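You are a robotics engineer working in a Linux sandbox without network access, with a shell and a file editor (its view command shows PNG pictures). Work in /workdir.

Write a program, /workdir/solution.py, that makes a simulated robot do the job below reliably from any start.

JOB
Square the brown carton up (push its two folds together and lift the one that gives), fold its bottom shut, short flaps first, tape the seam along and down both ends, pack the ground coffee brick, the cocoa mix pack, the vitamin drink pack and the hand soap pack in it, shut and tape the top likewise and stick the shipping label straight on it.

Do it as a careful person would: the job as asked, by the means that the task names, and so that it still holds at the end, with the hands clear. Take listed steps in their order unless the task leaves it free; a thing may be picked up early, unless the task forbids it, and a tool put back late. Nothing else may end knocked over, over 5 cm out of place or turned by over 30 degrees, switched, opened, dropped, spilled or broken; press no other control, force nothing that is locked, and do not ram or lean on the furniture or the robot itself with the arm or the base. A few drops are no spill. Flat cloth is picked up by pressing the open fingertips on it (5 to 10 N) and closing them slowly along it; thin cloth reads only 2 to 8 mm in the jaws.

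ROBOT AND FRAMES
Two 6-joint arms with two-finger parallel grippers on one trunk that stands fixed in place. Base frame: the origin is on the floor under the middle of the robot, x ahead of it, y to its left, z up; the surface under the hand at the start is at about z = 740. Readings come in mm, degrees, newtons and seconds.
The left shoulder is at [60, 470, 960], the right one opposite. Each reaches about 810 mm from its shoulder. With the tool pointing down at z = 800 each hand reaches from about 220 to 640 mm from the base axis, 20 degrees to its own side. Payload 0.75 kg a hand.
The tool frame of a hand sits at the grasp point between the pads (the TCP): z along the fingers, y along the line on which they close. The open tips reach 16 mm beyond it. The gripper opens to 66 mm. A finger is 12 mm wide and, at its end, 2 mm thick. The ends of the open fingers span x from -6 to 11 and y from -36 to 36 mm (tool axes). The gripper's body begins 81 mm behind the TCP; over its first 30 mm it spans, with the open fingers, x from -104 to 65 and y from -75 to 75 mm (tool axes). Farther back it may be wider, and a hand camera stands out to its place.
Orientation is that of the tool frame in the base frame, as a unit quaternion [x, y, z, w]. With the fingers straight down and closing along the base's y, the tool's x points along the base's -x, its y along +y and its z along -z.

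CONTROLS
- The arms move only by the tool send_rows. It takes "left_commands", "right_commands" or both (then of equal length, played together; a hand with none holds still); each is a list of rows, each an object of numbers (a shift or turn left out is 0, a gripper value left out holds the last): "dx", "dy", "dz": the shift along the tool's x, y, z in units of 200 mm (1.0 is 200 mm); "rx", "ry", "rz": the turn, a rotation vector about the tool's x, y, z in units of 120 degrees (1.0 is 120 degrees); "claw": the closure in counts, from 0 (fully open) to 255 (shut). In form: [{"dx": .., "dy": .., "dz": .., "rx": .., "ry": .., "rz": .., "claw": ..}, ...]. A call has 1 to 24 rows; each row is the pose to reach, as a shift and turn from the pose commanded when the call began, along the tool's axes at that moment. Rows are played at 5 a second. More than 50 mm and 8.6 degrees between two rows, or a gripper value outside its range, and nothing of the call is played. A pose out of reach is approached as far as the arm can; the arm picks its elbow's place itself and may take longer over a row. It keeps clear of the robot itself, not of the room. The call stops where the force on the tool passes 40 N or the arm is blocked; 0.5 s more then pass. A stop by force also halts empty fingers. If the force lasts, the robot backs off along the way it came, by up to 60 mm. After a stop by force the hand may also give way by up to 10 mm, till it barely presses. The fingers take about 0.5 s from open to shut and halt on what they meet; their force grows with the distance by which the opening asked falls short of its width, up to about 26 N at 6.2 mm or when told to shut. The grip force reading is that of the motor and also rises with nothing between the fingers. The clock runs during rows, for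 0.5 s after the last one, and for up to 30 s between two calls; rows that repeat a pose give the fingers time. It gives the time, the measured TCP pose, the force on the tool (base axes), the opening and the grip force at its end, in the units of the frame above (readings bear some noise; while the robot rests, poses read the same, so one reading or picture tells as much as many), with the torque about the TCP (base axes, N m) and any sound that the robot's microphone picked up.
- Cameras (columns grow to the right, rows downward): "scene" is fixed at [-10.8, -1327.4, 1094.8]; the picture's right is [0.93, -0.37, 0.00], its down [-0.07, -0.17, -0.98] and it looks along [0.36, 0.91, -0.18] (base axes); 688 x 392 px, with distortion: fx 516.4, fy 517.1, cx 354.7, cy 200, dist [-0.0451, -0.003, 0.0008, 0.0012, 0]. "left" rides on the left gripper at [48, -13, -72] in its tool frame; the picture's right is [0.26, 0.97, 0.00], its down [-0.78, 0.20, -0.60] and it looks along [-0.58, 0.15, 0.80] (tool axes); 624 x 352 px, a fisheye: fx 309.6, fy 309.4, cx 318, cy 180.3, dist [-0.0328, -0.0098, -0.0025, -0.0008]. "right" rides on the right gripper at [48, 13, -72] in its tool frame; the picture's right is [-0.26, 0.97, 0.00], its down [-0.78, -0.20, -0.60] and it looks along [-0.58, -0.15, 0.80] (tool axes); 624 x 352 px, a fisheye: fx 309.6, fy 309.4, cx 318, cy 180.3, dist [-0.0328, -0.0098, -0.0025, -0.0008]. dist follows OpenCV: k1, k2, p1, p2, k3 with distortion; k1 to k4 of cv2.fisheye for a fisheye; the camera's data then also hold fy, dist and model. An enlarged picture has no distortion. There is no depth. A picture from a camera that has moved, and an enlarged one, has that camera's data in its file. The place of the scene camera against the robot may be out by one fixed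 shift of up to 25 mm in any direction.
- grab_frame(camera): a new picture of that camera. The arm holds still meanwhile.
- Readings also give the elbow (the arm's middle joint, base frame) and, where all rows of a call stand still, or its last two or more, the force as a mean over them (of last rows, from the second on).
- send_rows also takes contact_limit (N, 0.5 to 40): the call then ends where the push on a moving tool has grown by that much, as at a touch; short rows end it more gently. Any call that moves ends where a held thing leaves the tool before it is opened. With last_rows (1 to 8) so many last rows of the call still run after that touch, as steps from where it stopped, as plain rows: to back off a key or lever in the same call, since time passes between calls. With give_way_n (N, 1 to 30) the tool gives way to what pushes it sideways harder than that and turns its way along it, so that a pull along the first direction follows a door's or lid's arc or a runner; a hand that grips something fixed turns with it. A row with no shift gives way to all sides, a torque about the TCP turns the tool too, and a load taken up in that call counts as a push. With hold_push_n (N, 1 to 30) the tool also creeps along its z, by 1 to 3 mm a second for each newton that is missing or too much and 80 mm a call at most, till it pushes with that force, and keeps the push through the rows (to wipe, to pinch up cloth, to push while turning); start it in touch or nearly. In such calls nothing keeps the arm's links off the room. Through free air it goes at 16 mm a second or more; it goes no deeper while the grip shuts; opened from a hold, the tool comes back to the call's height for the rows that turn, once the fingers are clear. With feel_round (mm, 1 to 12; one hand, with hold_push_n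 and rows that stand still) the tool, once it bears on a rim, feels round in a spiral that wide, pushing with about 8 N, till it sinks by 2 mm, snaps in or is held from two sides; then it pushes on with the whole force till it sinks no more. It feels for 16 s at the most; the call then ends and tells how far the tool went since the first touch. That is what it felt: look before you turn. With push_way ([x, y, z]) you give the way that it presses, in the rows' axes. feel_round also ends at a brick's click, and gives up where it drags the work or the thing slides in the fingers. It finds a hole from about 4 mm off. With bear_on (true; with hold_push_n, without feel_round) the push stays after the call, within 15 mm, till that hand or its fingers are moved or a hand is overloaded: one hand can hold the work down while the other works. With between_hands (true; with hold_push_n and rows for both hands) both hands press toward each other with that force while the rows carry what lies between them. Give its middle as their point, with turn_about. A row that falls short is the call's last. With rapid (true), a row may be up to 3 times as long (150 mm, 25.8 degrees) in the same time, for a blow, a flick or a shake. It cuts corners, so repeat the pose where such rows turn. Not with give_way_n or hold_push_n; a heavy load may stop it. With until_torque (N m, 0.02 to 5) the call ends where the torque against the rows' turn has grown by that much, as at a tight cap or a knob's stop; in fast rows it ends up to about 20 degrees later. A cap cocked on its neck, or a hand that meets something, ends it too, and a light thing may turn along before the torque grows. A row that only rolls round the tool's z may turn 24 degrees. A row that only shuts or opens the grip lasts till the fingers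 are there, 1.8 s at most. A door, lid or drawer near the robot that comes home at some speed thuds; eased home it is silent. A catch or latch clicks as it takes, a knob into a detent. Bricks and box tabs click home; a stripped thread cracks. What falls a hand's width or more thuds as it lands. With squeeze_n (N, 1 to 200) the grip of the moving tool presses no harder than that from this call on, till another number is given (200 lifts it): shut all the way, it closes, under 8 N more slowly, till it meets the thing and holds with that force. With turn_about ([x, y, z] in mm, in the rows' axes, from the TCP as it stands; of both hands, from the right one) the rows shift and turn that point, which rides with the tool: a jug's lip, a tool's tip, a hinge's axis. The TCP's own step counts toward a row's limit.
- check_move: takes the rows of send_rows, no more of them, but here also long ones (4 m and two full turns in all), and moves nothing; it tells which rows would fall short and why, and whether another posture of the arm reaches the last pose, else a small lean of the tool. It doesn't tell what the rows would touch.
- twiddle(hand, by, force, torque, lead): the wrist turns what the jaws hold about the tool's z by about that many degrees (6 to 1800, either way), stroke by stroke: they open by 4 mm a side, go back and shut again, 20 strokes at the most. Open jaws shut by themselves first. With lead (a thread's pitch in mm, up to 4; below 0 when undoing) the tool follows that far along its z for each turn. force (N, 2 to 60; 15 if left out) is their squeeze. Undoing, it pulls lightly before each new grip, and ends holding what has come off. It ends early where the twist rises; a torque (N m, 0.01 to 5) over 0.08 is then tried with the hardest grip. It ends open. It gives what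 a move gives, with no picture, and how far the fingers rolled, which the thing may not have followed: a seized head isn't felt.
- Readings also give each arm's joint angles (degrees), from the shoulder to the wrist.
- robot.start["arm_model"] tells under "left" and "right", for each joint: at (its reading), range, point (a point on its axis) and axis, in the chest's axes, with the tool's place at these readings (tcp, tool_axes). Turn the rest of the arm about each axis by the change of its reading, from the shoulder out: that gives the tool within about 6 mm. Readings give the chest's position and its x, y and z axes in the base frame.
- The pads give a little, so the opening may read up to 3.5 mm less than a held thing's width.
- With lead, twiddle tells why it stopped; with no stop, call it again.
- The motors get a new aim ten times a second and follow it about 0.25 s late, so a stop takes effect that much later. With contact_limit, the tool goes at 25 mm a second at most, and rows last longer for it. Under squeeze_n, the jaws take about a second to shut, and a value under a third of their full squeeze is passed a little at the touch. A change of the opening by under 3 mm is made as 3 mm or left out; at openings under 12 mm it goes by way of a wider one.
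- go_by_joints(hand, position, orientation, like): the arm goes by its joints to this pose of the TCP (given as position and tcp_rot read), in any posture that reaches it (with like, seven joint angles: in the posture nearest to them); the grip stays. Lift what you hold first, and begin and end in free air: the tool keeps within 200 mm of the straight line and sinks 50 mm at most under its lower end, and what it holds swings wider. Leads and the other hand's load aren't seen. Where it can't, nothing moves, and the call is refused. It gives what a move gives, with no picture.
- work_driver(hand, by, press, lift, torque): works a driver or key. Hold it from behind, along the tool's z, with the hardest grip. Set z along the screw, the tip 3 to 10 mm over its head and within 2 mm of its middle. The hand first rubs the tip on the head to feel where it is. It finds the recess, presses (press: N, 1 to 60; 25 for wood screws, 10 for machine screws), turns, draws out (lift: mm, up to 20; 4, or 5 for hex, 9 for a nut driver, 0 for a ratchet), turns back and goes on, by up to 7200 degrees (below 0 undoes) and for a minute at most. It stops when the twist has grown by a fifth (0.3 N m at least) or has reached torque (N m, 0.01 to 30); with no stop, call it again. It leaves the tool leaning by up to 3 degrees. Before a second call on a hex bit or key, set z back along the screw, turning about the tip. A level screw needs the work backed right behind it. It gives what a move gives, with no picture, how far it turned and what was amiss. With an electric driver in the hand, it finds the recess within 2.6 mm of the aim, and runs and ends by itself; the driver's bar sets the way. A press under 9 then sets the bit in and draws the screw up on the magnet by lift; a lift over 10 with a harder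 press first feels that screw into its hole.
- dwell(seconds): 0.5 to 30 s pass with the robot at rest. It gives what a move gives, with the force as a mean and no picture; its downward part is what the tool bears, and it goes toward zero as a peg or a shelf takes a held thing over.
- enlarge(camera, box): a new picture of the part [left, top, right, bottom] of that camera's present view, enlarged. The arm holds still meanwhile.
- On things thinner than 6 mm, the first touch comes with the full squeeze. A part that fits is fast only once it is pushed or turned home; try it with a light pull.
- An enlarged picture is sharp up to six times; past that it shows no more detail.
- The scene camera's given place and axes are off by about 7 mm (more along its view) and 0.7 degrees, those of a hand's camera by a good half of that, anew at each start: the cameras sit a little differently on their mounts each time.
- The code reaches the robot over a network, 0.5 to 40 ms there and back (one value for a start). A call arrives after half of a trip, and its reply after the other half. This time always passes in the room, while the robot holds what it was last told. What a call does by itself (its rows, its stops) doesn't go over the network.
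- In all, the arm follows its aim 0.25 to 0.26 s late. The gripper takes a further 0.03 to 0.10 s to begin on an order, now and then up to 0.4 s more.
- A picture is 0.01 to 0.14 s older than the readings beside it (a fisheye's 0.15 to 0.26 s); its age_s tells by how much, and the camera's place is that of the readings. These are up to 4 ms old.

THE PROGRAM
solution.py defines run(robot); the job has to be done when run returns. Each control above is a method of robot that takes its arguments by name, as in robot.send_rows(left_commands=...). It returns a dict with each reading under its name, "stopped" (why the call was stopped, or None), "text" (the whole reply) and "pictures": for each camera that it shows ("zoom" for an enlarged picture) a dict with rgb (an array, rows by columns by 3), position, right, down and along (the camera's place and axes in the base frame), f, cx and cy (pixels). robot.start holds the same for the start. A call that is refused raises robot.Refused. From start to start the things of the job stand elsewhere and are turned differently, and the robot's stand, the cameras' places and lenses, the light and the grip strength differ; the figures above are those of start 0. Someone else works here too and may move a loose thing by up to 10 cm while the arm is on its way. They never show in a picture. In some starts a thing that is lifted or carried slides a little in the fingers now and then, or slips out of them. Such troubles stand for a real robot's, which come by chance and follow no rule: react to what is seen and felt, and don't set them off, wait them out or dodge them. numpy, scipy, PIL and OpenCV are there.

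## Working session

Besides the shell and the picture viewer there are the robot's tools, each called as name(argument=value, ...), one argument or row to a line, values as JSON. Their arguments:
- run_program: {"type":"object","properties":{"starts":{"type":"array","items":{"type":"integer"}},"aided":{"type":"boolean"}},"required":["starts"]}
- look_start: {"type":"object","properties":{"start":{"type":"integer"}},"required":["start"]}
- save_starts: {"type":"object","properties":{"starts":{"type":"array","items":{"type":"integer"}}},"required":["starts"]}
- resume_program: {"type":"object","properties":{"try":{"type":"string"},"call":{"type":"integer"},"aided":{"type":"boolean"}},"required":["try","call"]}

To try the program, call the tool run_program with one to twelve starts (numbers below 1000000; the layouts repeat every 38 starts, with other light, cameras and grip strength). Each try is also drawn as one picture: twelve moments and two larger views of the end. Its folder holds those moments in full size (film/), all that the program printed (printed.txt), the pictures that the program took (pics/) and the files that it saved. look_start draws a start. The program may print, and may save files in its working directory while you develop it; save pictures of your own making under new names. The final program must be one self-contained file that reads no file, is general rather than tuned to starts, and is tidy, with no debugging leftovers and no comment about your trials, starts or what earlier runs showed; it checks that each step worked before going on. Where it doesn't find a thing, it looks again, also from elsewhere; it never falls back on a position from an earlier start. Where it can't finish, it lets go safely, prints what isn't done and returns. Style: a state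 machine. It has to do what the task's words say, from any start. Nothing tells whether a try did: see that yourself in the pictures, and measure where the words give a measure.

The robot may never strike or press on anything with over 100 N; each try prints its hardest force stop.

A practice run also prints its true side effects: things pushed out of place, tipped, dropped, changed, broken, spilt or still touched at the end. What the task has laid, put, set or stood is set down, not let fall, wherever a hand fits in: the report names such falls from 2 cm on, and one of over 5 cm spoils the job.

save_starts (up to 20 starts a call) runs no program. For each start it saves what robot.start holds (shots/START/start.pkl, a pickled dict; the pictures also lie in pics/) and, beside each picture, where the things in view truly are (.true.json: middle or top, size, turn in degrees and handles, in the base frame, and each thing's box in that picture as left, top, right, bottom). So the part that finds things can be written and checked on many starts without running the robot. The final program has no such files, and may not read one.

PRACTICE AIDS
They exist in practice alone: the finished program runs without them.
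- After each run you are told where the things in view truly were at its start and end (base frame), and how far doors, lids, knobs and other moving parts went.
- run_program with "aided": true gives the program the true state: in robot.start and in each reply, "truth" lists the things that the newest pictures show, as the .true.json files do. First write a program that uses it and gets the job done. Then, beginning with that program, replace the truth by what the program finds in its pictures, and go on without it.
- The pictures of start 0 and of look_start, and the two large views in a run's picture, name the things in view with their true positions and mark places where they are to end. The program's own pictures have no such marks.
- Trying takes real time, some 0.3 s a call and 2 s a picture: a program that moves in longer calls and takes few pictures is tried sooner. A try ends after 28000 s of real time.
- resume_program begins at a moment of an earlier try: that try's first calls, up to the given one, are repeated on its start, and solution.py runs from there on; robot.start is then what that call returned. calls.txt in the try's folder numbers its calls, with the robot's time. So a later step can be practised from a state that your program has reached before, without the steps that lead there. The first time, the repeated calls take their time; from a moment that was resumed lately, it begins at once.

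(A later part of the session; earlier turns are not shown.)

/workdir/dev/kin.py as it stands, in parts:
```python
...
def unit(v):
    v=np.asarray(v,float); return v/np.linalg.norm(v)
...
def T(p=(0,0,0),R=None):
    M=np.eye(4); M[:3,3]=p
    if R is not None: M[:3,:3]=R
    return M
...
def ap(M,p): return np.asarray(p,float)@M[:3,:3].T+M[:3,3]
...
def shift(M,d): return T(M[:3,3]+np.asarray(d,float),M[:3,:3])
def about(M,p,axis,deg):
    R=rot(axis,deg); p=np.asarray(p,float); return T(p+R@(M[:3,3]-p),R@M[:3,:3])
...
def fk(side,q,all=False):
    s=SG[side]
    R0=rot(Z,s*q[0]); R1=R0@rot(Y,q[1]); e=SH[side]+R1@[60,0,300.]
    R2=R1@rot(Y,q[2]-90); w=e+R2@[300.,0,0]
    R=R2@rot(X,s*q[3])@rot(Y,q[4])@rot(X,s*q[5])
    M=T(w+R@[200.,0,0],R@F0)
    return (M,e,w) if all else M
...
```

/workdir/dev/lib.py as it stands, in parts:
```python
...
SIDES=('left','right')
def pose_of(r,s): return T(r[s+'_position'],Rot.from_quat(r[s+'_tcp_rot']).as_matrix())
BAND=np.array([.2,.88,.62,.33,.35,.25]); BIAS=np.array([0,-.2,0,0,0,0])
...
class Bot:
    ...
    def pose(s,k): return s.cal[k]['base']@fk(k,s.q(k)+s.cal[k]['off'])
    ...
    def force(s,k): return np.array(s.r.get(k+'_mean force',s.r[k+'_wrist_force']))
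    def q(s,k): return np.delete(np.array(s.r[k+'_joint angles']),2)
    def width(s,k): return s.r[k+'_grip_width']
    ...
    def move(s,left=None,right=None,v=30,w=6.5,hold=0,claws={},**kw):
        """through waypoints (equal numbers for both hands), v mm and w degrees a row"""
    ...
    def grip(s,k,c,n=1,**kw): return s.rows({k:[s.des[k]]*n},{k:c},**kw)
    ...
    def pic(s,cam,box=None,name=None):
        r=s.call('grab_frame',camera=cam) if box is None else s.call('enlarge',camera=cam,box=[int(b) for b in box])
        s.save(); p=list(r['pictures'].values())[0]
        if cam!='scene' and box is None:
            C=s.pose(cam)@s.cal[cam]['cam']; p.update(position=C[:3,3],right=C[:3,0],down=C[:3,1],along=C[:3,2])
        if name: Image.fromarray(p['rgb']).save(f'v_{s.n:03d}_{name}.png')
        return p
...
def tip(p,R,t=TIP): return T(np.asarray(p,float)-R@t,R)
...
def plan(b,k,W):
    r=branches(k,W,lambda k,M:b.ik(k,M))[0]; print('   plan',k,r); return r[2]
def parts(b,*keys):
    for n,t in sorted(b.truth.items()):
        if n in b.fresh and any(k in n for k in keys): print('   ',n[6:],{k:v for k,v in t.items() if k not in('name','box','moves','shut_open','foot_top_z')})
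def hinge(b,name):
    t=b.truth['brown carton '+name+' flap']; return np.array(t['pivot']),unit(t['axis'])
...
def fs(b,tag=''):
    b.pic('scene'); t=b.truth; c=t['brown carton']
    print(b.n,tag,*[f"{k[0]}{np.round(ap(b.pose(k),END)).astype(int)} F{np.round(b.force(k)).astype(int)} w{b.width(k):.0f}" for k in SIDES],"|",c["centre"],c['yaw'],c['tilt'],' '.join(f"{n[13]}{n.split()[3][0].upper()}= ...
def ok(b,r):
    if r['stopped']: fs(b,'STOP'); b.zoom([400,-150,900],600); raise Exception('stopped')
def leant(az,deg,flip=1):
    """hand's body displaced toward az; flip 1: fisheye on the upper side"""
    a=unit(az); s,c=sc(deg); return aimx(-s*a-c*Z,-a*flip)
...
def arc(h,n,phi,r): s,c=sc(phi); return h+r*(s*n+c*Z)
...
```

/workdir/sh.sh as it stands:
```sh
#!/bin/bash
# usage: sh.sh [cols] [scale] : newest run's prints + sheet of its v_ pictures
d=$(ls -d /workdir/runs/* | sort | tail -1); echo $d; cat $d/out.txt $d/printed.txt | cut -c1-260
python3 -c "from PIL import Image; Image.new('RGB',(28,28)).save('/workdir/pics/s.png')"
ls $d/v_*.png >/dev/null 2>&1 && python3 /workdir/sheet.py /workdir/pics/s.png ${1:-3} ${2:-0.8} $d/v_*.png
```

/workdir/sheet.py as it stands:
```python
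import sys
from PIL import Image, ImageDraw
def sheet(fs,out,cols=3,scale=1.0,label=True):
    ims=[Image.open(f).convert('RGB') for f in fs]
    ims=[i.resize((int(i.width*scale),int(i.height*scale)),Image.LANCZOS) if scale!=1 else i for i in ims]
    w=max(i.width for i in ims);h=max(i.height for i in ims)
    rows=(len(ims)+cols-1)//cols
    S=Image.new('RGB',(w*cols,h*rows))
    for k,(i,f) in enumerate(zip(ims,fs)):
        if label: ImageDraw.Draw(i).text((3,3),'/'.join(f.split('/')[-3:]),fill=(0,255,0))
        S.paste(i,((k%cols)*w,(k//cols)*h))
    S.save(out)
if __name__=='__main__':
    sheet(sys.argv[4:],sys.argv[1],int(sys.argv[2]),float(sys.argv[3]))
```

```bash
cd /workdir; ./sh.sh 2 1
```

```text
/workdir/runs/036_start18
   plan left (37, 19, array([56, 24, 67, -6, 68, 61]), array([47, 15, 98, 24, 27, 39]))
69 left grip l[405  21 948] F[ 4 -8  0] w3 r[ 389 -137  953] F[0 1 3] w2 | [399.0, 16.0, 869.0] 180.0 90 bB=-0 bT=0 fB=-10 fT=1 lB=0 lT=0 lW=83 rB=-0 rT=-0
73 left holds l[403  37 945] F[-2  3  0] w2 r[ 390 -136 1007] F[-2 -3 -2] w40 | [397.0, 20.0, 871.0] 180.0 92 bB=0 bT=0 fB=-38 fT=0 lB=0 lT=0 lW=84 rB=-0 rT=-0
   plan right (20, 4, array([ 53,  18,  75,  19,  83, -30]), array([ 52,  25,  87,  12,  60, -35]))
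78 pinch l[407  38 946] F[ 0  1 -1] w2 r[310 -35 942] F[-8 -4  0] w3 | [400.0, 21.0, 872.0] 180.0 92 bB=-4 bT=0 fB=-38 fT=0 lB=0 lT=0 lW=83 rB=48? rT=-0
80 flat l[404  36 941] F[-2 -1  0] w2 r[335 -43 915] F[ 4  8 13] w41 | [397.0, 18.0, 867.0] 180.0 90 bB=-3 bT=4 fB=-36 fT=0 lB=0 lT=0 lW=87 rB=48? rT=-0
82 deep l[402  35 941] F[-2  1  0] w2 r[332 -56 870] F[6 5 2] w40 | [396.0, 17.0, 867.0] -179.0 90 bB=-2 bT=3 fB=-37 fT=0 lB=0 lT=0 lW=86 rB=48? rT=-0
84 off l[408  35 952] F[0 0 1] w2 r[333 -48 988] F[ 0  0 -3] w40 | [403.0, 20.0, 877.0] -179.0 93 bB=-2 bT=1 fB=-41 fT=0 lB=0 lT=0 lW=87 rB=78 rT=-0
   plan right (-99, 0, None, None)
Traceback (most recent call last):
  File "solution.py", line 6, in run
    try: exp.run(robot)
         ~~~~~~~^^^^^^^
  File "/workdir/dev/exp.py", line 19, in run
    plan(b,k,W); ok(b,b.move(right=W[0],claws={k:60})); ok(b,b.move(right=W[1:3],v=12)); b.grip(k,255)
                      ~~~~~~^^^^^^^^^^^^^^^^^^^^^^^^^
  File "/workdir/dev/lib.py", line 98, in move
    return s.rows(paths,claws,**kw)
           ~~~~~~^^^^^^^^^^^^^^^^^^
  File "/workdir/dev/lib.py", line 56, in rows
    if not sol: raise Exception(f'unreachable {k} {M[:3,3]}')
                ^^^^^^^^^^^^^^^^^^^^^^^^^^^^^^^^^^^^^^^^^^^^^
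Exception: unreachable right [ 505.2  -51.  1021.1]
```

View /workdir/runs/036_start18/film.png

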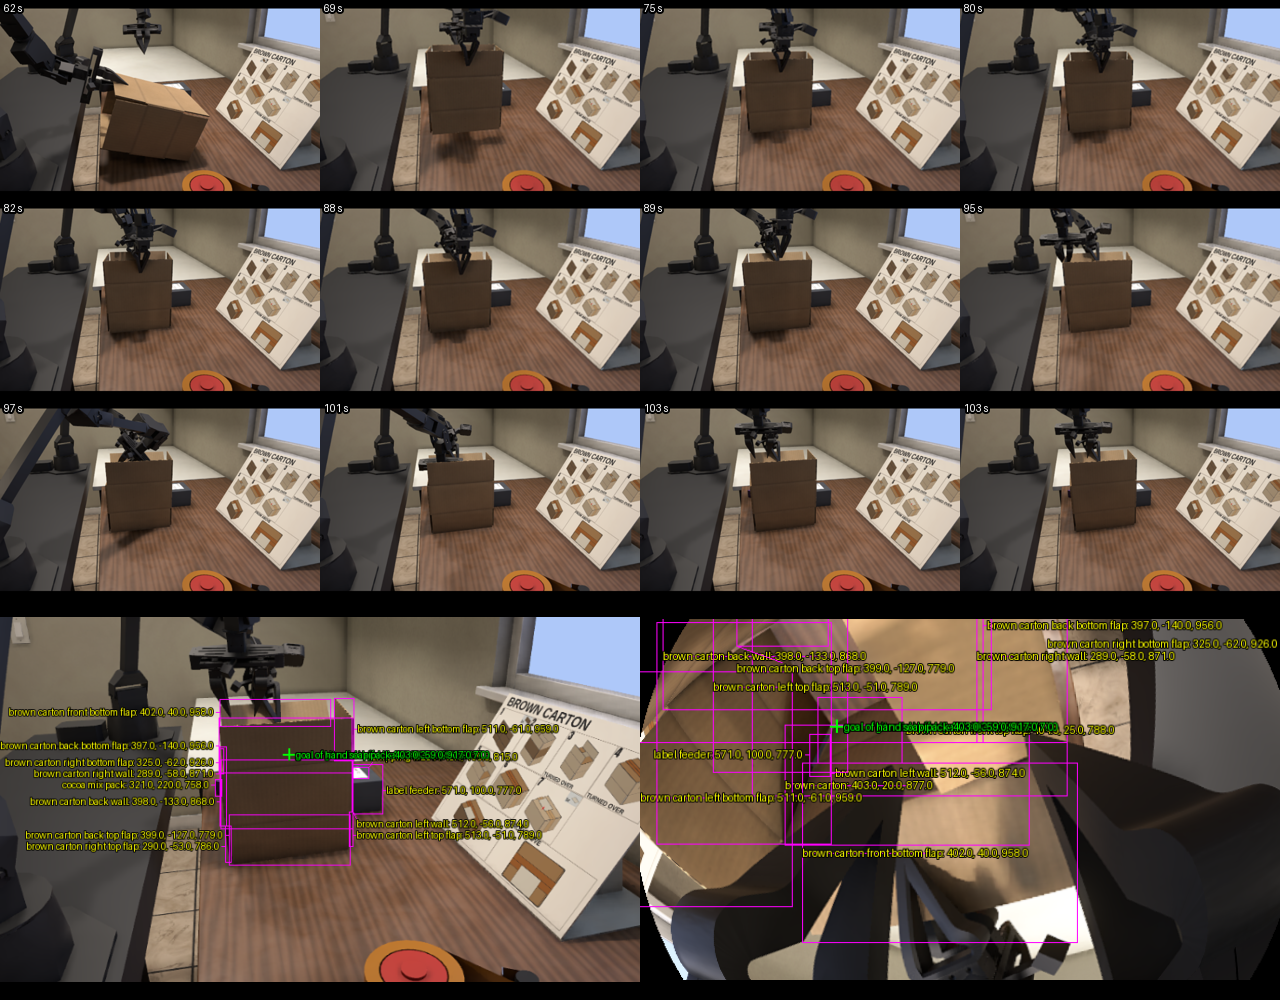

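```bash
cd /workdir
cat > dry.py <<'E'
import sys,os; sys.path.insert(0,'/workdir/dev')
import lib; from lib import *
class Fake:
    start={}
    def rep(s):
        b=s.b; r=dict(b.r); r.update(stopped=None,text='',truth=list(b.truth.values()),pictures={'x':dict(rgb=np.zeros((8,8,3),np.uint8))})
        for k in SIDES:
            q=b.qd[k]; r[k+'_joint angles']=list(np.insert(q,2,0)); M=fk(k,q); r[k+'_position']=M[:3,3]; r[k+'_tcp_rot']=Rot.from_matrix(M[:3,:3]).as_quat()
        return r
    def go_by_joints(s,hand,like,**kw): s.b.qd[hand]=np.delete(like,2); return s.rep()
    def __getattr__(s,n): return lambda **kw: s.rep()
old=Bot.__init__
def init(s,robot,**kw): robot.b=s; old(s,robot,**kw)
Bot.__init__=init; Bot.save=lambda s:None; lib.DRY=True
os.makedirs('/tmp/dry',exist_ok=True); os.chdir('/tmp/dry')
import exp; exp.fs=lambda b,t='':print(t,*[f"{k[0]}{np.round(ap(b.pose(k),END)).astype(int)} q{np.round(b.q(k)).astype(int)}" for k in SIDES]); exp.run(Fake())
E
cat > dev/exp.py <<'E'
from lib import *
import lib
def run(robot):
    b=Bot(robot,cal=18,resume=('036_start18',84)); b.verb=160; k='right'; l='left'
    b.move(right=shift(b.des[k],[0,0,40]))
    D=shift(b.des[l],[-20,-12,-3]); b.move(left=[shift(b.des[l],[0,0,8]),shift(D,[0,0,10]),D],v=10); fs(b,'moved')
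    if hasattr(lib,'DRY'):
        for n,t in b.truth.items():
            if 'pivot' in t: t['pivot']=np.array(t['pivot'])+[-20,-12,-3]
    for name,sg in (('left bottom',-1),):
        h,a=hinge(b,name); n=unit(np.cross(a,Z)); n*=np.sign(n[0])*sg; ax=np.cross(Z,n); side=ax*np.sign(ax[1]); hf=h; h=h+18*side
        G0=T(h+60*Z,leant(-side,14,-1))
        def G(phi): return about(G0,h,ax,phi)
        F=np.array([0,-20*np.sign(G0[:3,1]@n),16])
        def P(s,z,l,y=0): return tip(h+s*n+z*Z-y*side,G(l)[:3,:3],F)
        A=T(G0[:3,3],G(10)[:3,:3])
        W=[A@T([0,0,-42]),A,G0,G(25),G(50),P(34,29,50),P(37,14,40,2),P(43,2,25,4),P(42,-14,10,5),P(33,-31,0,4),P(28,-42,0,4)]
        plan(b,k,W); ok(b,b.move(right=W[0],claws={k:60})); ok(b,b.move(right=W[1:3],v=12)); b.grip(k,255)
        ok(b,b.move(right=W[3:5],v=8)); fs(b,'pinch')
        b.push[k]=[(-6*Z,F)]
        ok(b,b.move(right=W[5:8],v=7,claws={k:[200,150,100]})); fs(b,'flat')
        b.push[k]=[(-10*Z,F)]
        ok(b,b.move(right=W[8:],v=7,hold=1)); fs(b,'deep'); b.pic(k,name='deep'); b.push[k]=[]
        b.move(right=[W[-3],shift(W[-3],[0,0,90])],v=15); fs(b,'off'); b.pic(k,name='off')
    b.move(right=shift(b.des[k],[-30,-190,20]),claws={k:255}); b.pic(k)
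    b.grip(l,100); b.move(left=b.des[l]@T([0,0,-60])); b.pic(l,name='free'); fs(b,'free'); parts(b,'bottom flap')
E
python3 dry.py
```

```text
   ! 85 ['']
   ! 86 ['']
moved l[386  27 949] q[ 50  14 100  20  25  45] r[ 330  -48 1035] q[ 52  20  65  10  86 -31]
   plan right (-99, 0, None, None)
   ! 87 ['']Traceback (most recent call last):
  File "/workdir/dry.py", line 16, in <module>
    import exp; exp.fs=lambda b,t='':print(t,*[f"{k[0]}{np.round(ap(b.pose(k),END)).astype(int)} q{np.round(b.q(k)).astype(int)}" for k in SIDES]); exp.run(Fake())
                                                                                                                                                    ~~~~~~~^^^^^^^^
  File "/workdir/dev/exp.py", line 18, in run
    plan(b,k,W); ok(b,b.move(right=W[0],claws={k:60})); ok(b,b.move(right=W[1:3],v=12)); b.grip(k,255)
                                                             ~~~~~~^^^^^^^^^^^^^^^^^^^
  File "/workdir/dev/lib.py", line 98, in move
    return s.rows(paths,claws,**kw)
           ~~~~~~^^^^^^^^^^^^^^^^^^
  File "/workdir/dev/lib.py", line 56, in rows
    if not sol: raise Exception(f'unreachable {k} {M[:3,3]}')
                ^^^^^^^^^^^^^^^^^^^^^^^^^^^^^^^^^^^^^^^^^^^^^
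Exception: unreachable right [492.5 -53.  978. ]
```

```bash
cd /workdir; sed -i "s/W=\[A@T(\[0,0,-42\]),A,G0,G(25)/W=[A@T([0,0,-42]),A,G(8),G(25)/; s/leant(-side,14,-1)/leant(-side,16,-1)/" dev/exp.py; sed -i "s/text=''/text='clock'/" dry.py; python3 dry.py
```

```text
moved l[386  27 949] q[ 50  14 100  20  25  45] r[ 330  -48 1035] q[ 52  20  65  10  86 -31]
   plan right (27, 10, array([ 40,  40,  39,   9,  86, -49]), array([ 41,  40,  63,  16,  70, -51]))
pinch l[386  27 949] q[ 50  14 100  20  25  45] r[459 -48 947] q[ 55  23  93 -56  37   1]
flat l[386  27 949] q[ 50  14 100  20  25  45] r[431 -55 912] q[ 49  25  86 -10  45 -35]
deep l[386  27 949] q[ 50  14 100  20  25  45] r[444 -56 876] q[ 41  40  63  16  70 -51]
off l[386  27 949] q[ 50  14 100  20  25  45] r[431 -56 991] q[ 45  28  62   7  75 -46]
free l[367  62 994] q[ 49   5 104  19  31  46] r[ 401 -246 1011] q[ 26   0  99  14  69 -66]
    carton back bottom flap {'centre': [397.0, -140.0, 956.0], 'handles': [[361.0, -143.0, 985.0]], 'axis': [-1.0, -0.01, -0.01], 'pivot': array([ 377., -148.,  915.]), 'now': -1.5}
    carton front bottom flap {'centre': [402.0, 40.0, 958.0], 'handles': [[437.0, 58.0, 982.0]], 'axis': [1.0, 0.01, 0.01], 'pivot': array([382.,   5., 925.]), 'now': -40.7}
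    carton left bottom flap {'centre': [511.0, -61.0, 959.0], 'handles': [[510.0, -87.0, 987.0]], 'axis': [-0.03, -1.0, -0.06], 'pivot': array([492., -71., 918.]), 'now': 0.0}
    carton right bottom flap {'centre': [325.0, -62.0, 926.0], 'handles': [[355.0, -40.0, 934.0]], 'axis': [0.03, 1.0, 0.06], 'pivot': array([268., -72., 914.]), 'now': 77.7}
```

resume_program(
  try="036_start18",
  call=84,
  aided=true,
)

```text
start 18: the program ran to its end; ended at 113 s after 9 calls; force stops 0; side effects: wj carton left bottom is still touched; wj carton front bottom is still touched; picture: runs/037_start18/film.png
truly, at the start (base frame, mm): brown carton middle [420.0, -135.0, 742.0], turned -90.0 degrees; ground coffee brick middle [335.0, 60.0, 760.0], turned 0.0 degrees; brown carton inside top [375.0, -135.0, 818.0], turned -90.0 degrees; cocoa mix pack middle [321.0, 220.0, 758.0], turned 137.0 degrees; vitamin drink pack middle [428.0, 107.0, 755.0], turned -84.0 degrees; hand soap pack middle [451.0, 198.0, 755.0], turned 174.0 degrees; shipping label middle [545.0, 100.0, 815.0], turned -90.0 degrees; brown carton front bottom flap middle [331.0, -135.0, 742.0], turned to 0.0 degrees (shut 90.0, open 0.0); brown carton left bottom flap middle [335.0, -100.0, 748.0], turned to 0.0 degrees (shut 90.0, open 0.0); label feeder middle [571.0, 100.0, 777.0], turned -90.0 degrees; brown carton left wall middle [420.0, -100.0, 748.0], turned to 2.0 degrees (shut 90.0, open 0.0); brown carton back bottom flap middle [331.0, -285.0, 751.0], turned to 0.0 degrees (shut 90.0, open 0.0); brown carton back wall middle [420.0, -285.0, 751.0], turned to 178.0 degrees (shut 90.0, open 0.0); brown carton right bottom flap middle [335.0, -320.0, 744.0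], turned to -0.0 degrees (shut 90.0, open 0.0); brown carton left top flap middle [505.0, -100.0, 748.0], turned to 0.0 degrees (shut 90.0, open 0.0); brown carton front top flap middle [509.0, -135.0, 742.0], turned to 0.0 degrees (shut 90.0, open 0.0)
truly, at the end (base frame, mm): brown carton middle [375.0, 4.0, 868.0], turned 177.0 degrees; ground coffee brick middle [335.0, 60.0, 760.0], turned 0.0 degrees; vitamin drink pack middle [419.0, 130.0, 755.0], turned -85.0 degrees; hand soap pack middle [451.0, 198.0, 755.0], turned 174.0 degrees; shipping label middle [545.0, 100.0, 815.0], turned -90.0 degrees; brown carton front bottom flap middle [375.0, 28.0, 949.0], turned to -38.6 degrees (shut 90.0, open 0.0); brown carton left bottom flap middle [462.0, -77.0, 950.0], turned to 29.3 degrees (shut 90.0, open 0.0); brown carton left wall middle [482.0, -78.0, 870.0], turned to 89.1 degrees (shut 90.0, open 0.0); brown carton back bottom flap middle [365.0, -151.0, 957.0], turned to -1.5 degrees (shut 90.0, open 0.0); brown carton right bottom flap middle [295.0, -70.0, 922.0], turned to 77.4 degrees (shut 90.0, open 0.0); brown carton back wall middle [366.0, -150.0, 868.0], turned to 90.8 degrees (shut 90.0, open 0.0); brown carton right wall middle [259.0, -68.0, 866.0], turned to 89.1 degrees (shut 90.0, open 0.0); brown carton front top flap middle [377.0, 3.0, 779.0], turned to 1.7 degrees (shut 90.0, open 0.0); brown carton left top flap middle [484.0, -78.0, 785.0], turned to 0.0 degrees (shut 90.0, open 0.0); brown carton back top flap middle [368.0, -150.0, 779.0], turned to -0.9 degrees (shut 90.0, open 0.0); brown carton right top flap middle [260.0, -68.0, 781.0], turned to -0.0 degrees (shut 90.0, open 0.0)
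truly, parts that move: brown carton front bottom flap turns from 90 (shut) to 0 (open) degrees: 0 at the start, -40.7 to 0.5 on the way, -38.6 at the end; brown carton left bottom flap turns from 90 (shut) to 0 (open) degrees: 0 at the start, 0 to 29.3 on the way, 29.3 at the end; brown carton left wall turns from 90 (shut) to 0 (open) degrees: 2 at the start, 2 to 89.1 on the way, 89.1 at the end; brown carton back bottom flap turns from 90 (shut) to 0 (open) degrees: 0 at the start, -3.7 to 0.5 on the way, -1.5 at the end; brown carton back wall turns from 90 (shut) to 0 (open) degrees: 178 at the start, 90.8 to 178 on the way, 90.8 at the end; brown carton right bottom flap turns from 90 (shut) to 0 (open) degrees: -0 at the start, -0 to 149.2 on the way, 77.4 at the end; brown carton left top flap turns from 90 (shut) to 0 (open) degrees: 0 at the start, 0 to 0 on the way, 0 at the end; brown carton front top flap turns from 90 (shut) to 0 (open) degrees: 0 at the start, 0 to 1.7 on the way, 1.7 at the end
```

```bash
cd /workdir; ./sh.sh 2 1
```

```text
/workdir/runs/037_start18
87 moved l[385  26 943] F[ 1 -1  1] w2 r[ 332  -47 1029] F[-3 -4 -1] w40 | [378.0, 8.0, 868.0] -180.0 91 bB=-2 bT=1? fB=-37 fT=0 lB=0 lT=0 lW=87 rB=78 rT=-0
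   plan right (28, 9, array([ 40,  39,  42,   8,  85, -48]), array([ 41,  39,  65,  16,  69, -50]))
   ! 91 ['stopped in row 7 (right hand): the arm was blocked (hand on the other arm); the commanded pose is now the measured one']
92 STOP l[382  23 942] F[-1  0  2] w3 r[466 -57 956] F[-4 -4  1] w14 | [375.0, 4.0, 868.0] 177.0 90 bB=-2 bT=-1 fB=-39 fT=2 lB=29 lT=0 lW=89 rB=77 rT=-0?
Traceback (most recent call last):
  File "solution.py", line 6, in run
    try: exp.run(robot)
         ~~~~~~~^^^^^^^
  File "/workdir/dev/exp.py", line 19, in run
    ok(b,b.move(right=W[3:5],v=8)); fs(b,'pinch')
    ~~^^^^^^^^^^^^^^^^^^^^^^^^^^^^
  File "/workdir/dev/lib.py", line 226, in ok
    if r['stopped']: fs(b,'STOP'); b.zoom([400,-150,900],600); raise Exception('stopped')
                                                               ^^^^^^^^^^^^^^^^^^^^^^^^^^
Exception: stopped
```

View /workdir/pics/s.png

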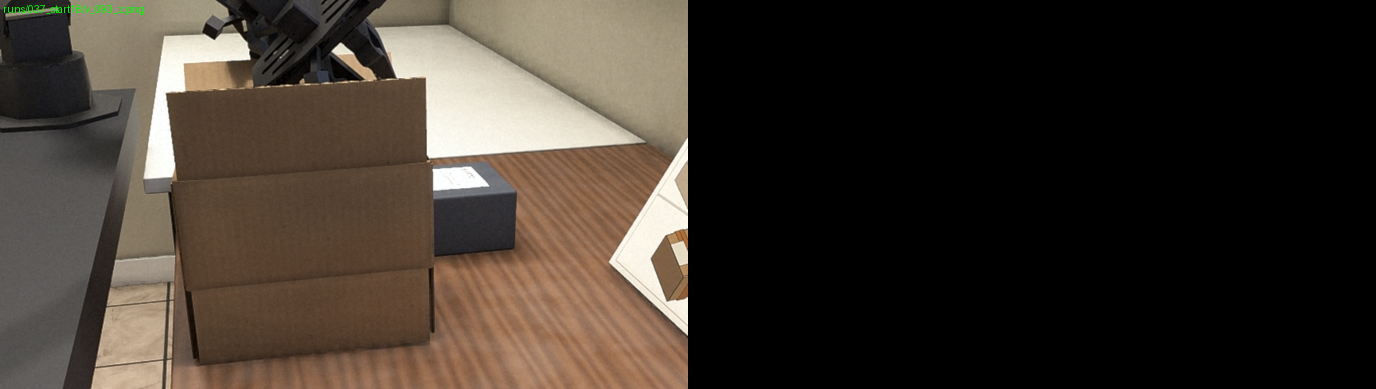

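```bash
cd /workdir
cat > dev/exp.py <<'E'
from lib import *
import lib
def run(robot):
    b=Bot(robot,cal=18,resume=('037_start18',87)); b.verb=160; k='right'; l='left'
    b.grip(l,100); b.move(left=[b.des[l]@T([0,0,-50]),shift(b.des[l]@T([0,0,-60]),[0,100,30])]);  fs(b,'free')
    for name,sg in (('left bottom',-1),):
        h,a=hinge(b,name); n=unit(np.cross(a,Z)); n*=np.sign(n[0])*sg; ax=np.cross(Z,n); side=ax*np.sign(ax[1]); hf=h; h=h+18*side
        G0=T(h+60*Z,leant(-side,16,-1))
        def G(phi): return about(G0,h,ax,phi)
        F=np.array([0,-20*np.sign(G0[:3,1]@n),16])
        def P(s,z,l,y=0): return tip(h+s*n+z*Z-y*side,G(l)[:3,:3],F)
        A=T(G0[:3,3],G(10)[:3,:3])
        W=[A@T([0,0,-42]),A,G(8),G(25),G(50),P(34,29,50),P(37,14,40,2),P(43,2,25,4),P(42,-14,10,5),P(33,-31,0,4),P(26,-44,0,4),P(21,-54,-4,4)]
        plan(b,k,W); ok(b,b.move(right=W[0],claws={k:60})); ok(b,b.move(right=W[1:3],v=12)); b.grip(k,255)
        ok(b,b.move(right=W[3:5],v=8)); fs(b,'pinch')
        b.push[k]=[(-6*Z,F)]
        ok(b,b.move(right=W[5:8],v=7,claws={k:[200,150,100]})); fs(b,'flat')
        b.push[k]=[(-8*Z,F)]
        ok(b,b.move(right=W[8:-1],v=7,hold=1)); fs(b,'deep'); b.pic(k,name='deep');  ok(b,b.move(right=W[-1],v=7,hold=1)); fs(b,'deeper'); b.push[k]=[]
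        b.move(right=[W[-3],W[-4],shift(W[-4],[0,0,90])],v=15); fs(b,'off'); b.pic(k,name='off')
    b.move(right=shift(b.des[k],[-30,-190,20]),claws={k:255}); b.pic(k)
    b.pic(l,name='free'); fs(b,'free'); parts(b,'bottom flap')
E
python3 dry.py | head -20
```

```text
free l[ 367  162 1024] q[ 36 -10 115  29  39  29] r[ 330  -48 1035] q[ 52  20  65  10  86 -31]
   plan right (27, 9, array([ 40,  39,  42,   8,  85, -48]), array([ 40,  43,  59,  19,  73, -52]))
pinch l[ 367  162 1024] q[ 36 -10 115  29  39  29] r[454 -45 944] q[ 55  23  93 -56  37   3]
flat l[ 367  162 1024] q[ 36 -10 115  29  39  29] r[426 -53 909] q[ 50  25  86 -11  45 -33]
deep l[ 367  162 1024] q[ 36 -10 115  29  39  29] r[442 -53 871] q[ 41  40  64  16  69 -51]
deeper l[ 367  162 1024] q[ 36 -10 115  29  39  29] r[447 -53 862] q[ 40  43  59  19  73 -52]
off l[ 367  162 1024] q[ 36 -10 115  29  39  29] r[426 -54 988] q[ 45  28  63   7  74 -44]
free l[ 367  162 1024] q[ 36 -10 115  29  39  29] r[ 396 -244 1008] q[ 27  -1 100  13  68 -65]
    carton back bottom flap {'centre': [372.0, -147.0, 956.0], 'handles': [[336.0, -149.0, 985.0]], 'axis': [-1.0, -0.01, -0.01], 'pivot': [372.0, -146.0, 918.0], 'now': -1.5}
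    carton front bottom flap {'centre': [378.0, 30.0, 950.0], 'handles': [[413.0, 48.0, 974.0]], 'axis': [1.0, 0.01, 0.01], 'pivot': [378.0, 8.0, 919.0], 'now': -37.2}
    carton left bottom flap {'centre': [487.0, -69.0, 953.0], 'handles': [[486.0, -93.0, 983.0]], 'axis': [-0.04, -1.0, -0.01], 'pivot': [487.0, -69.0, 915.0], 'now': 0.0}
    carton right bottom flap {'centre': [301.0, -71.0, 922.0], 'handles': [[331.0, -49.0, 929.0]], 'axis': [0.04, 1.0, 0.01], 'pivot': [263.0, -70.0, 914.0], 'now': 77.5}
```

resume_program(
  try="037_start18",
  call=87,
  aided=true,
)

```text
start 18: the program ran to its end; ended at 127 s after 22 calls; force stops 0; side effects: wj carton left bottom is still touched; picture: runs/038_start18/film.png
truly, at the start (base frame, mm): brown carton middle [420.0, -135.0, 742.0], turned -90.0 degrees; ground coffee brick middle [335.0, 60.0, 760.0], turned 0.0 degrees; brown carton inside top [375.0, -135.0, 818.0], turned -90.0 degrees; cocoa mix pack middle [321.0, 220.0, 758.0], turned 137.0 degrees; vitamin drink pack middle [428.0, 107.0, 755.0], turned -84.0 degrees; hand soap pack middle [451.0, 198.0, 755.0], turned 174.0 degrees; shipping label middle [545.0, 100.0, 815.0], turned -90.0 degrees; brown carton front bottom flap middle [331.0, -135.0, 742.0], turned to 0.0 degrees (shut 90.0, open 0.0); brown carton left bottom flap middle [335.0, -100.0, 748.0], turned to 0.0 degrees (shut 90.0, open 0.0); label feeder middle [571.0, 100.0, 777.0], turned -90.0 degrees; brown carton left wall middle [420.0, -100.0, 748.0], turned to 2.0 degrees (shut 90.0, open 0.0); brown carton back bottom flap middle [331.0, -285.0, 751.0], turned to 0.0 degrees (shut 90.0, open 0.0); brown carton back wall middle [420.0, -285.0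, 751.0], turned to 178.0 degrees (shut 90.0, open 0.0); brown carton right bottom flap middle [335.0, -320.0, 744.0], turned to -0.0 degrees (shut 90.0, open 0.0); brown carton left top flap middle [505.0, -100.0, 748.0], turned to 0.0 degrees (shut 90.0, open 0.0); brown carton front top flap middle [509.0, -135.0, 742.0], turned to 0.0 degrees (shut 90.0, open 0.0)
truly, at the end (base frame, mm): brown carton middle [297.0, -185.0, 871.0], turned -179.0 degrees; ground coffee brick middle [335.0, 60.0, 760.0], turned 0.0 degrees; brown carton inside top [295.0, -262.0, 915.0], turned -179.0 degrees; cocoa mix pack middle [321.0, 220.0, 758.0], turned 137.0 degrees; vitamin drink pack middle [419.0, 130.0, 755.0], turned -85.0 degrees; hand soap pack middle [451.0, 198.0, 755.0], turned 174.0 degrees; shipping label middle [545.0, 100.0, 815.0], turned -90.0 degrees; brown carton left bottom flap middle [396.0, -261.0, 962.0], turned to 7.0 degrees (shut 90.0, open 0.0); brown carton left wall middle [406.0, -261.0, 877.0], turned to 87.2 degrees (shut 90.0, open 0.0); brown carton front bottom flap middle [292.0, -163.0, 953.0], turned to -34.3 degrees (shut 90.0, open 0.0); brown carton back bottom flap middle [286.0, -339.0, 959.0], turned to -1.4 degrees (shut 90.0, open 0.0); brown carton back wall middle [291.0, -338.0, 870.0], turned to 92.8 degrees (shut 90.0, open 0.0); brown carton left top flap middle [411.0, -261.0, 793.0], turned to -0.0 degrees (shut 90.0, open 0.0); brown carton right bottom flap middle [216.0, -264.0, 921.0], turned to 77.3 degrees (shut 90.0, open 0.0); brown carton front top flap middle [303.0, -184.0, 782.0], turned to -0.9 degrees (shut 90.0, open 0.0); brown carton back top flap middle [297.0, -338.0, 782.0], turned to 1.5 degrees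 (shut 90.0, open 0.0)
truly, parts that move: brown carton front bottom flap turns from 90 (shut) to 0 (open) degrees: 0 at the start, -40.7 to 0 on the way, -34.3 at the end; brown carton left bottom flap turns from 90 (shut) to 0 (open) degrees: 0 at the start, 0 to 76.8 on the way, 7 at the end; brown carton left wall turns from 90 (shut) to 0 (open) degrees: 2 at the start, 2 to 87.8 on the way, 87.2 at the end; brown carton back bottom flap turns from 90 (shut) to 0 (open) degrees: 0 at the start, -1.5 to 0 on the way, -1.4 at the end; brown carton back wall turns from 90 (shut) to 0 (open) degrees: 178 at the start, 92.2 to 178 on the way, 92.8 at the end; brown carton right bottom flap turns from 90 (shut) to 0 (open) degrees: -0 at the start, -0 to 77.7 on the way, 77.3 at the end; brown carton left top flap turns from 90 (shut) to 0 (open) degrees: 0 at the start, 0 to 0 on the way, -0 at the end; brown carton front top flap turns from 90 (shut) to 0 (open) degrees: 0 at the start, -0.9 to 2.9 on the way, -0.9 at the end
```

```bash
cd /workdir; ./sh.sh 2 1
```

```text
/workdir/runs/038_start18
90 free l[ 367  160 1021] F[ 4 -3  0] w40 r[ 333  -47 1030] F[-2 -3  0] w40 | [378.0, 9.0, 866.0] -180.0 90 bB=-1 bT=1? fB=-34 fT=0 lB=0 lT=0? lW=87 rB=77 rT=-0
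   plan right (26, 9, array([ 41,  39,  41,   8,  85, -48]), array([ 40,  44,  59,  19,  73, -51]))
95 pinch l[ 366  162 1021] F[ 2 -3  0] w40 r[455 -41 940] F[2 4 2] w2 | [376.0, 10.0, 866.0] 180.0 90 bB=-1 bT=1? fB=-34 fT=0 lB=48 lT=0 lW=87 rB=77 rT=-0?
97 flat l[ 366  162 1020] F[ 2 -2  0] w40 r[432 -50 911] F[-1 -3 12] w41 | [362.0, 6.0, 866.0] 180.0 90 bB=-1 bT=2 fB=-34 fT=-0 lB=77 lT=-0 lW=88 rB=78 rT=-0?
99 deep l[ 365  163 1020] F[ 2 -2 -1] w40 r[462 -47 922] F[-2 -5 32] w42 | [384.0, 9.0, 882.0] 180.0 90 bB=-1 bT=2? fB=-34 fT=3 lB=68 lT=-0 lW=88 rB=78 rT=-0?
102 deeper l[ 365  163 1020] F[ 2 -2  0] w40 r[471 -48 920] F[ 1 -6 34] w44 | [393.0, 8.0, 887.0] 180.0 90 bB=-1 bT=2? fB=-34 fT=3 lB=72 lT=-0 lW=88 rB=78 rT=-0?
   ! 103 ['stopped in row 8 (right hand): the held thing left the tool; the commanded pose is now the measured one']
104 off l[ 365  162 1021] F[ 2 -1  0] w40 r[428 -51 936] F[-1 -1 -3] w40 | [353.0, 5.0, 866.0] 179.0 90 bB=-1 bT=2? fB=-34 fT=1 lB=38 lT=-0 lW=87 rB=78 rT=-0?
109 free l[ 365  162 1021] F[ 0  0 -1] w40 r[ 399 -240  954] F[ 4  2 -1] w2 | [297.0, -185.0, 871.0] -179.0 90 bB=-1 bT=2 fB=-34 fT=-1 lB=7 lT=-0 lW=87 rB=77 rT=-0?
    carton back bottom flap {'centre': [286.0, -339.0, 959.0], 'handles': [[248.0, -340.0, 986.0]], 'axis': [-1.0, -0.01, -0.06], 'pivot': [288.0, -338.0, 921.0], 'now': -1.4}
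    carton front bottom flap {'centre': [292.0, -163.0, 953.0], 'handles': [[326.0, -146.0, 979.0]], 'axis': [1.0, 0.01, 0.06], 'pivot': [294.0, -185.0, 921.0], 'now': -34.3}
    carton left bottom flap {'centre': [396.0, -261.0, 962.0], 'handles': [[390.0, -284.0, 991.0]], 'axis': [-0.04, -1.0, 0.0], 'pivot': [403.0, -261.0, 924.0], 'now': 7.0}
    carton right bottom flap {'centre': [216.0, -264.0, 921.0], 'handles': [[246.0, -241.0, 929.0]], 'axis': [0.04, 1.0, 0.0], 'pivot': [180.0, -262.0, 910.0], 'now': 77.3}
```

View /workdir/pics/s.png

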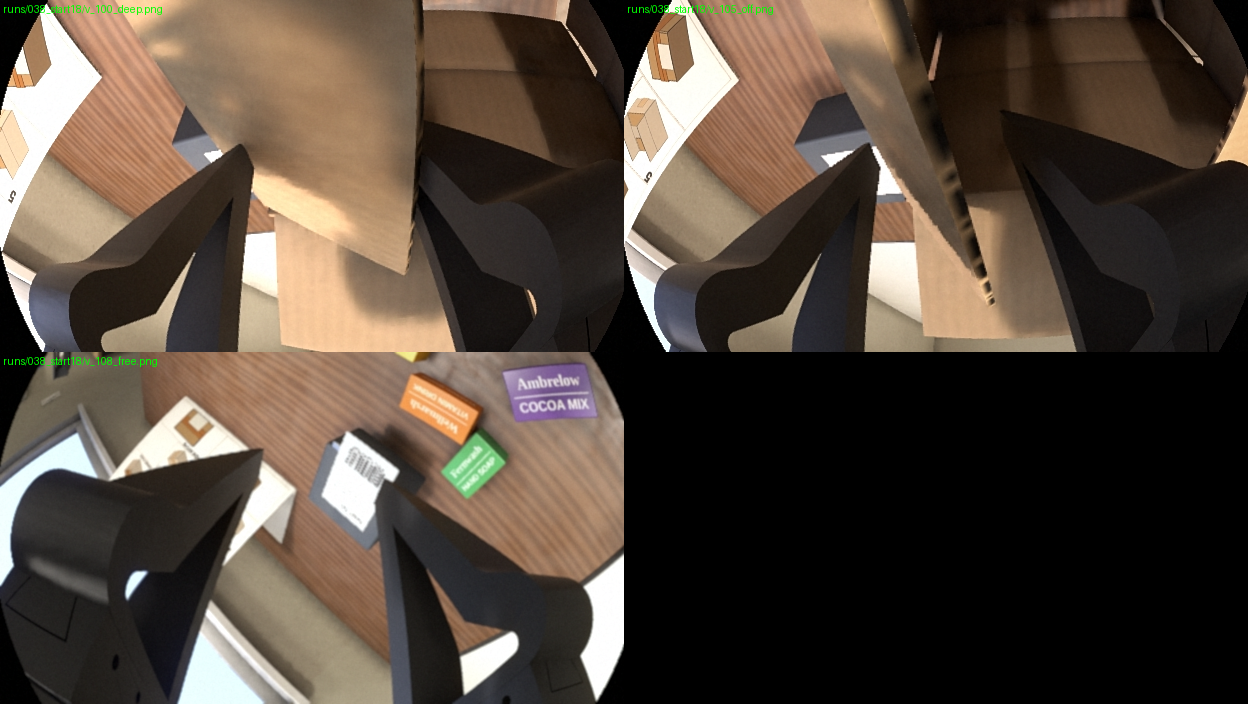

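```bash
cd /workdir
cat > dev/exp.py <<'E'
from lib import *
import lib
def run(robot):
    b=Bot(robot,cal=18,resume=('038_start18',95)); b.verb=160; k='right'; l='left'
    for name,sg in (('left bottom',-1),):
        h,a=hinge(b,name); n=unit(np.cross(a,Z)); n*=np.sign(n[0])*sg; ax=np.cross(Z,n); side=ax*np.sign(ax[1]); hf=h; h=h+18*side; print(h)
        G0=T(h+60*Z,leant(-side,16,-1))
        def G(phi): return about(G0,h,ax,phi)
        sy=-np.sign(G0[:3,1]@n)
        def F(w): return np.array([0,w/2*sy,16])
        def P(phi,r,l,w,y=0): return tip(arc(h,n,phi,r)-y*side,G(l)[:3,:3],F(w))
        b.move(right=G(60),v=8); fs(b,'60')
        b.push[k]=[(-4*Z,F(0))]
        for w in (20,42,64):
            b.move(right=P(62,44,60,w),v=5,claws={k:int(255*(1-w/66))}); fs(b,f'open {w}')
        b.push[k]=[(-7*Z,F(64))]
        for phi,r,le in ((70,44,50),(80,44,38),(92,44,25),(110,44,10),(130,46,0),(145,50,0),(158,56,-3)):
            ok(b,b.move(right=P(phi,r,le,64,3),v=7)); fs(b,f'phi {phi}')
        b.push[k]=[]
        b.move(right=[P(130,46,0,64),P(100,44,0,64),shift(P(90,44,0,64),[0,0,90])],v=15); fs(b,'off'); b.pic(k,name='off')
E
python3 dry.py | head -20
```

```text
[484.9 -50.  913. ]
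60 l[ 367  162 1024] q[ 36 -10 115  29  39  29] r[447 -44 935] q[ 59  25  98 -81  41  27]
open 20 l[ 367  162 1024] q[ 36 -10 115  29  39  29] r[441 -48 925] q[ 59  25 101 -84  41  31]
open 42 l[ 367  162 1024] q[ 36 -10 115  29  39  29] r[436 -48 915] q[ 60  26 102 -86  42  33]
open 64 l[ 367  162 1024] q[ 36 -10 115  29  39  29] r[430 -47 906] q[ 61  27 103 -88  42  36]
phi 70 l[ 367  162 1024] q[ 36 -10 115  29  39  29] r[423 -50 904] q[ 59  24 101 -68  37  19]
phi 80 l[ 367  162 1024] q[ 36 -10 115  29  39  29] r[416 -50 901] q[ 56  23  96 -39  37  -6]
phi 92 l[ 367  162 1024] q[ 36 -10 115  29  39  29] r[412 -49 898] q[ 52  25  89 -13  43 -28]
phi 110 l[ 367  162 1024] q[ 36 -10 115  29  39  29] r[412 -49 892] q[ 47  30  78   7  57 -43]
phi 130 l[ 367  162 1024] q[ 36 -10 115  29  39  29] r[418 -50 883] q[ 43  36  69  16  67 -48]
phi 145 l[ 367  162 1024] q[ 36 -10 115  29  39  29] r[424 -50 872] q[ 43  37  69  16  66 -49]
phi 158 l[ 367  162 1024] q[ 36 -10 115  29  39  29] r[432 -50 863] q[ 41  41  64  18  70 -50]
off l[ 367  162 1024] q[ 36 -10 115  29  39  29] r[ 409  -46 1003] q[ 44  32  52  14  87 -43]
```

resume_program(
  try="038_start18",
  call=95,
  aided=true,
)

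```text
start 18: the program ran to its end; ended at 131 s after 25 calls; force stops 0; side effects: none; picture: runs/039_start18/film.png
truly, at the start (base frame, mm): brown carton middle [420.0, -135.0, 742.0], turned -90.0 degrees; ground coffee brick middle [335.0, 60.0, 760.0], turned 0.0 degrees; brown carton inside top [375.0, -135.0, 818.0], turned -90.0 degrees; cocoa mix pack middle [321.0, 220.0, 758.0], turned 137.0 degrees; vitamin drink pack middle [428.0, 107.0, 755.0], turned -84.0 degrees; hand soap pack middle [451.0, 198.0, 755.0], turned 174.0 degrees; shipping label middle [545.0, 100.0, 815.0], turned -90.0 degrees; brown carton front bottom flap middle [331.0, -135.0, 742.0], turned to 0.0 degrees (shut 90.0, open 0.0); brown carton left bottom flap middle [335.0, -100.0, 748.0], turned to 0.0 degrees (shut 90.0, open 0.0); label feeder middle [571.0, 100.0, 777.0], turned -90.0 degrees; brown carton left wall middle [420.0, -100.0, 748.0], turned to 2.0 degrees (shut 90.0, open 0.0); brown carton back bottom flap middle [331.0, -285.0, 751.0], turned to 0.0 degrees (shut 90.0, open 0.0); brown carton back wall middle [420.0, -285.0, 751.0], turned to 178.0 degrees (shut 90.0, open 0.0); brown carton right bottom flap middle [335.0, -320.0, 744.0], turned to -0.0 degrees (shut 90.0, open 0.0); brown carton left top flap middle [505.0, -100.0, 748.0], turned to 0.0 degrees (shut 90.0, open 0.0); brown carton front top flap middle [509.0, -135.0, 742.0], turned to 0.0 degrees (shut 90.0, open 0.0)
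truly, at the end (base frame, mm): brown carton middle [415.0, 7.0, 866.0], turned 177.0 degrees; ground coffee brick middle [335.0, 60.0, 760.0], turned 0.0 degrees; brown carton inside top [412.0, -70.0, 911.0], turned 177.0 degrees; cocoa mix pack middle [321.0, 220.0, 758.0], turned 137.0 degrees; vitamin drink pack middle [419.0, 130.0, 755.0], turned -85.0 degrees; hand soap pack middle [451.0, 198.0, 755.0], turned 174.0 degrees; shipping label middle [545.0, 100.0, 815.0], turned -90.0 degrees; brown carton front bottom flap middle [416.0, 28.0, 949.0], turned to -34.2 degrees (shut 90.0, open 0.0); brown carton right bottom flap middle [330.0, -67.0, 932.0], turned to 60.2 degrees (shut 90.0, open 0.0); brown carton back bottom flap middle [402.0, -147.0, 955.0], turned to -1.4 degrees (shut 90.0, open 0.0); brown carton left bottom flap middle [483.0, -71.0, 920.0], turned to 80.0 degrees (shut 90.0, open 0.0); brown carton back wall middle [402.0, -146.0, 866.0], turned to 92.6 degrees (shut 90.0, open 0.0); brown carton right wall middle [297.0, -65.0, 866.0], turned to 87.4 degrees (shut 90.0, open 0.0); brown carton left wall middle [520.0, -75.0, 866.0], turned to 87.4 degrees (shut 90.0, open 0.0); brown carton front top flap middle [415.0, 6.0, 778.0], turned to 0.6 degrees (shut 90.0, open 0.0); brown carton back top flap middle [402.0, -145.0, 778.0], turned to 1.3 degrees (shut 90.0, open 0.0)
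truly, parts that move: brown carton front bottom flap turns from 90 (shut) to 0 (open) degrees: 0 at the start, -40.7 to 0 on the way, -34.2 at the end; brown carton left bottom flap turns from 90 (shut) to 0 (open) degrees: 0 at the start, 0 to 144.6 on the way, 80 at the end; brown carton left wall turns from 90 (shut) to 0 (open) degrees: 2 at the start, 2 to 89.4 on the way, 87.4 at the end; brown carton back bottom flap turns from 90 (shut) to 0 (open) degrees: 0 at the start, -1.5 to 0 on the way, -1.4 at the end; brown carton back wall turns from 90 (shut) to 0 (open) degrees: 178 at the start, 90.6 to 178 on the way, 92.6 at the end; brown carton right bottom flap turns from 90 (shut) to 0 (open) degrees: -0 at the start, -0 to 116.7 on the way, 60.2 at the end; brown carton left top flap turns from 90 (shut) to 0 (open) degrees: 0 at the start, 0 to 0 on the way, -0 at the end; brown carton front top flap turns from 90 (shut) to 0 (open) degrees: 0 at the start, -0.4 to 0.6 on the way, 0.6 at the end
```

```bash
cd /workdir; ./sh.sh 2 1
```

```text
/workdir/runs/039_start18
[484.9 -50.  913. ]
97 60 l[ 366  162 1020] F[ 2 -2 -1] w40 r[450 -45 934] F[2 2 4] w2 | [377.0, 7.0, 866.0] 179.0 90 bB=-1 bT=1? fB=-34 fT=0 lB=59 lT=0 lW=87 rB=92 rT=-0?
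99 open 20 l[ 366  162 1020] F[ 2 -2  0] w40 r[443 -47 923] F[3 3 8] w22 | [374.0, 5.0, 866.0] 179.0 90 bB=-1 bT=1? fB=-34 fT=-0 lB=62 lT=0 lW=88 rB=100 rT=-0?
101 open 42 l[ 366  162 1021] F[ 3 -2  0] w40 r[438 -49 913] F[4 2 7] w43 | [373.0, 4.0, 866.0] 179.0 90 bB=-1 bT=1? fB=-34 fT=-0 lB=62 lT=-0 lW=88 rB=109 rT=-0?
103 open 64 l[ 365  163 1020] F[ 2 -2  0] w40 r[433 -49 904] F[4 3 7] w65 | [372.0, 4.0, 866.0] 179.0 90 bB=-1 bT=1? fB=-34 fT=-0 lB=61 lT=-0 lW=88 rB=117 rT=-0?
105 phi 70 l[ 365  163 1020] F[ 3 -2  0] w40 r[426 -49 901] F[1 0 5] w65 | [372.0, 4.0, 866.0] 179.0 90 bB=-1 bT=1? fB=-34 fT=-0 lB=72 lT=-0 lW=88 rB=105 rT=-0?
107 phi 80 l[ 365  163 1020] F[ 2 -2  0] w40 r[419 -51 898] F[0 0 4] w64 | [371.0, 3.0, 866.0] 179.0 90 bB=-1 bT=1? fB=-34 fT=-0 lB=87 lT=-0 lW=89 rB=92 rT=-0?
109 phi 92 l[ 365  163 1021] F[ 1 -1  0] w40 r[414 -52 891] F[-1 -3  5] w65 | [370.0, 3.0, 866.0] 178.0 90 bB=-1 bT=1? fB=-34 fT=-0 lB=108 lT=-0 lW=89 rB=78 rT=-0?
111 phi 110 l[ 365  162 1021] F[ 2 -2  1] w40 r[410 -51 882] F[-4 -4  4] w64 | [370.0, 3.0, 866.0] 178.0 90 bB=-1 bT=1? fB=-34 fT=0 lB=129 lT=-0 lW=89 rB=78 rT=-0?
113 phi 130 l[ 365  163 1021] F[ 3 -2  0] w40 r[414 -50 871] F[-6 -4  2] w64 | [378.0, 3.0, 866.0] 178.0 90 bB=-1 bT=2 fB=-34 fT=0 lB=141 lT=-0 lW=88 rB=77 rT=-0?
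115 phi 145 l[ 365  163 1021] F[ 2 -1  0] w40 r[420 -51 859] F[-4 -3  2] w64 | [393.0, 3.0, 866.0] 177.0 90 bB=-1 bT=2 fB=-34 fT=1 lB=143 lT=-0 lW=87 rB=77 rT=-0?
117 phi 158 l[ 365  163 1021] F[ 2 -2  0] w40 r[429 -53 848] F[-6 -4  2] w64 | [407.0, 3.0, 866.0] 176.0 90 bB=-1 bT=1 fB=-34 fT=1 lB=145 lT=-0 lW=87 rB=77 rT=-0?
119 off l[ 365  163 1021] F[ 1 -1 -1] w40 r[409 -45 991] F[-4 -4 -3] w64 | [415.0, 7.0, 866.0] 177.0 90 bB=-1 bT=1 fB=-34 fT=1 lB=80 lT=-0? lW=87 rB=60 rT=-0?
```

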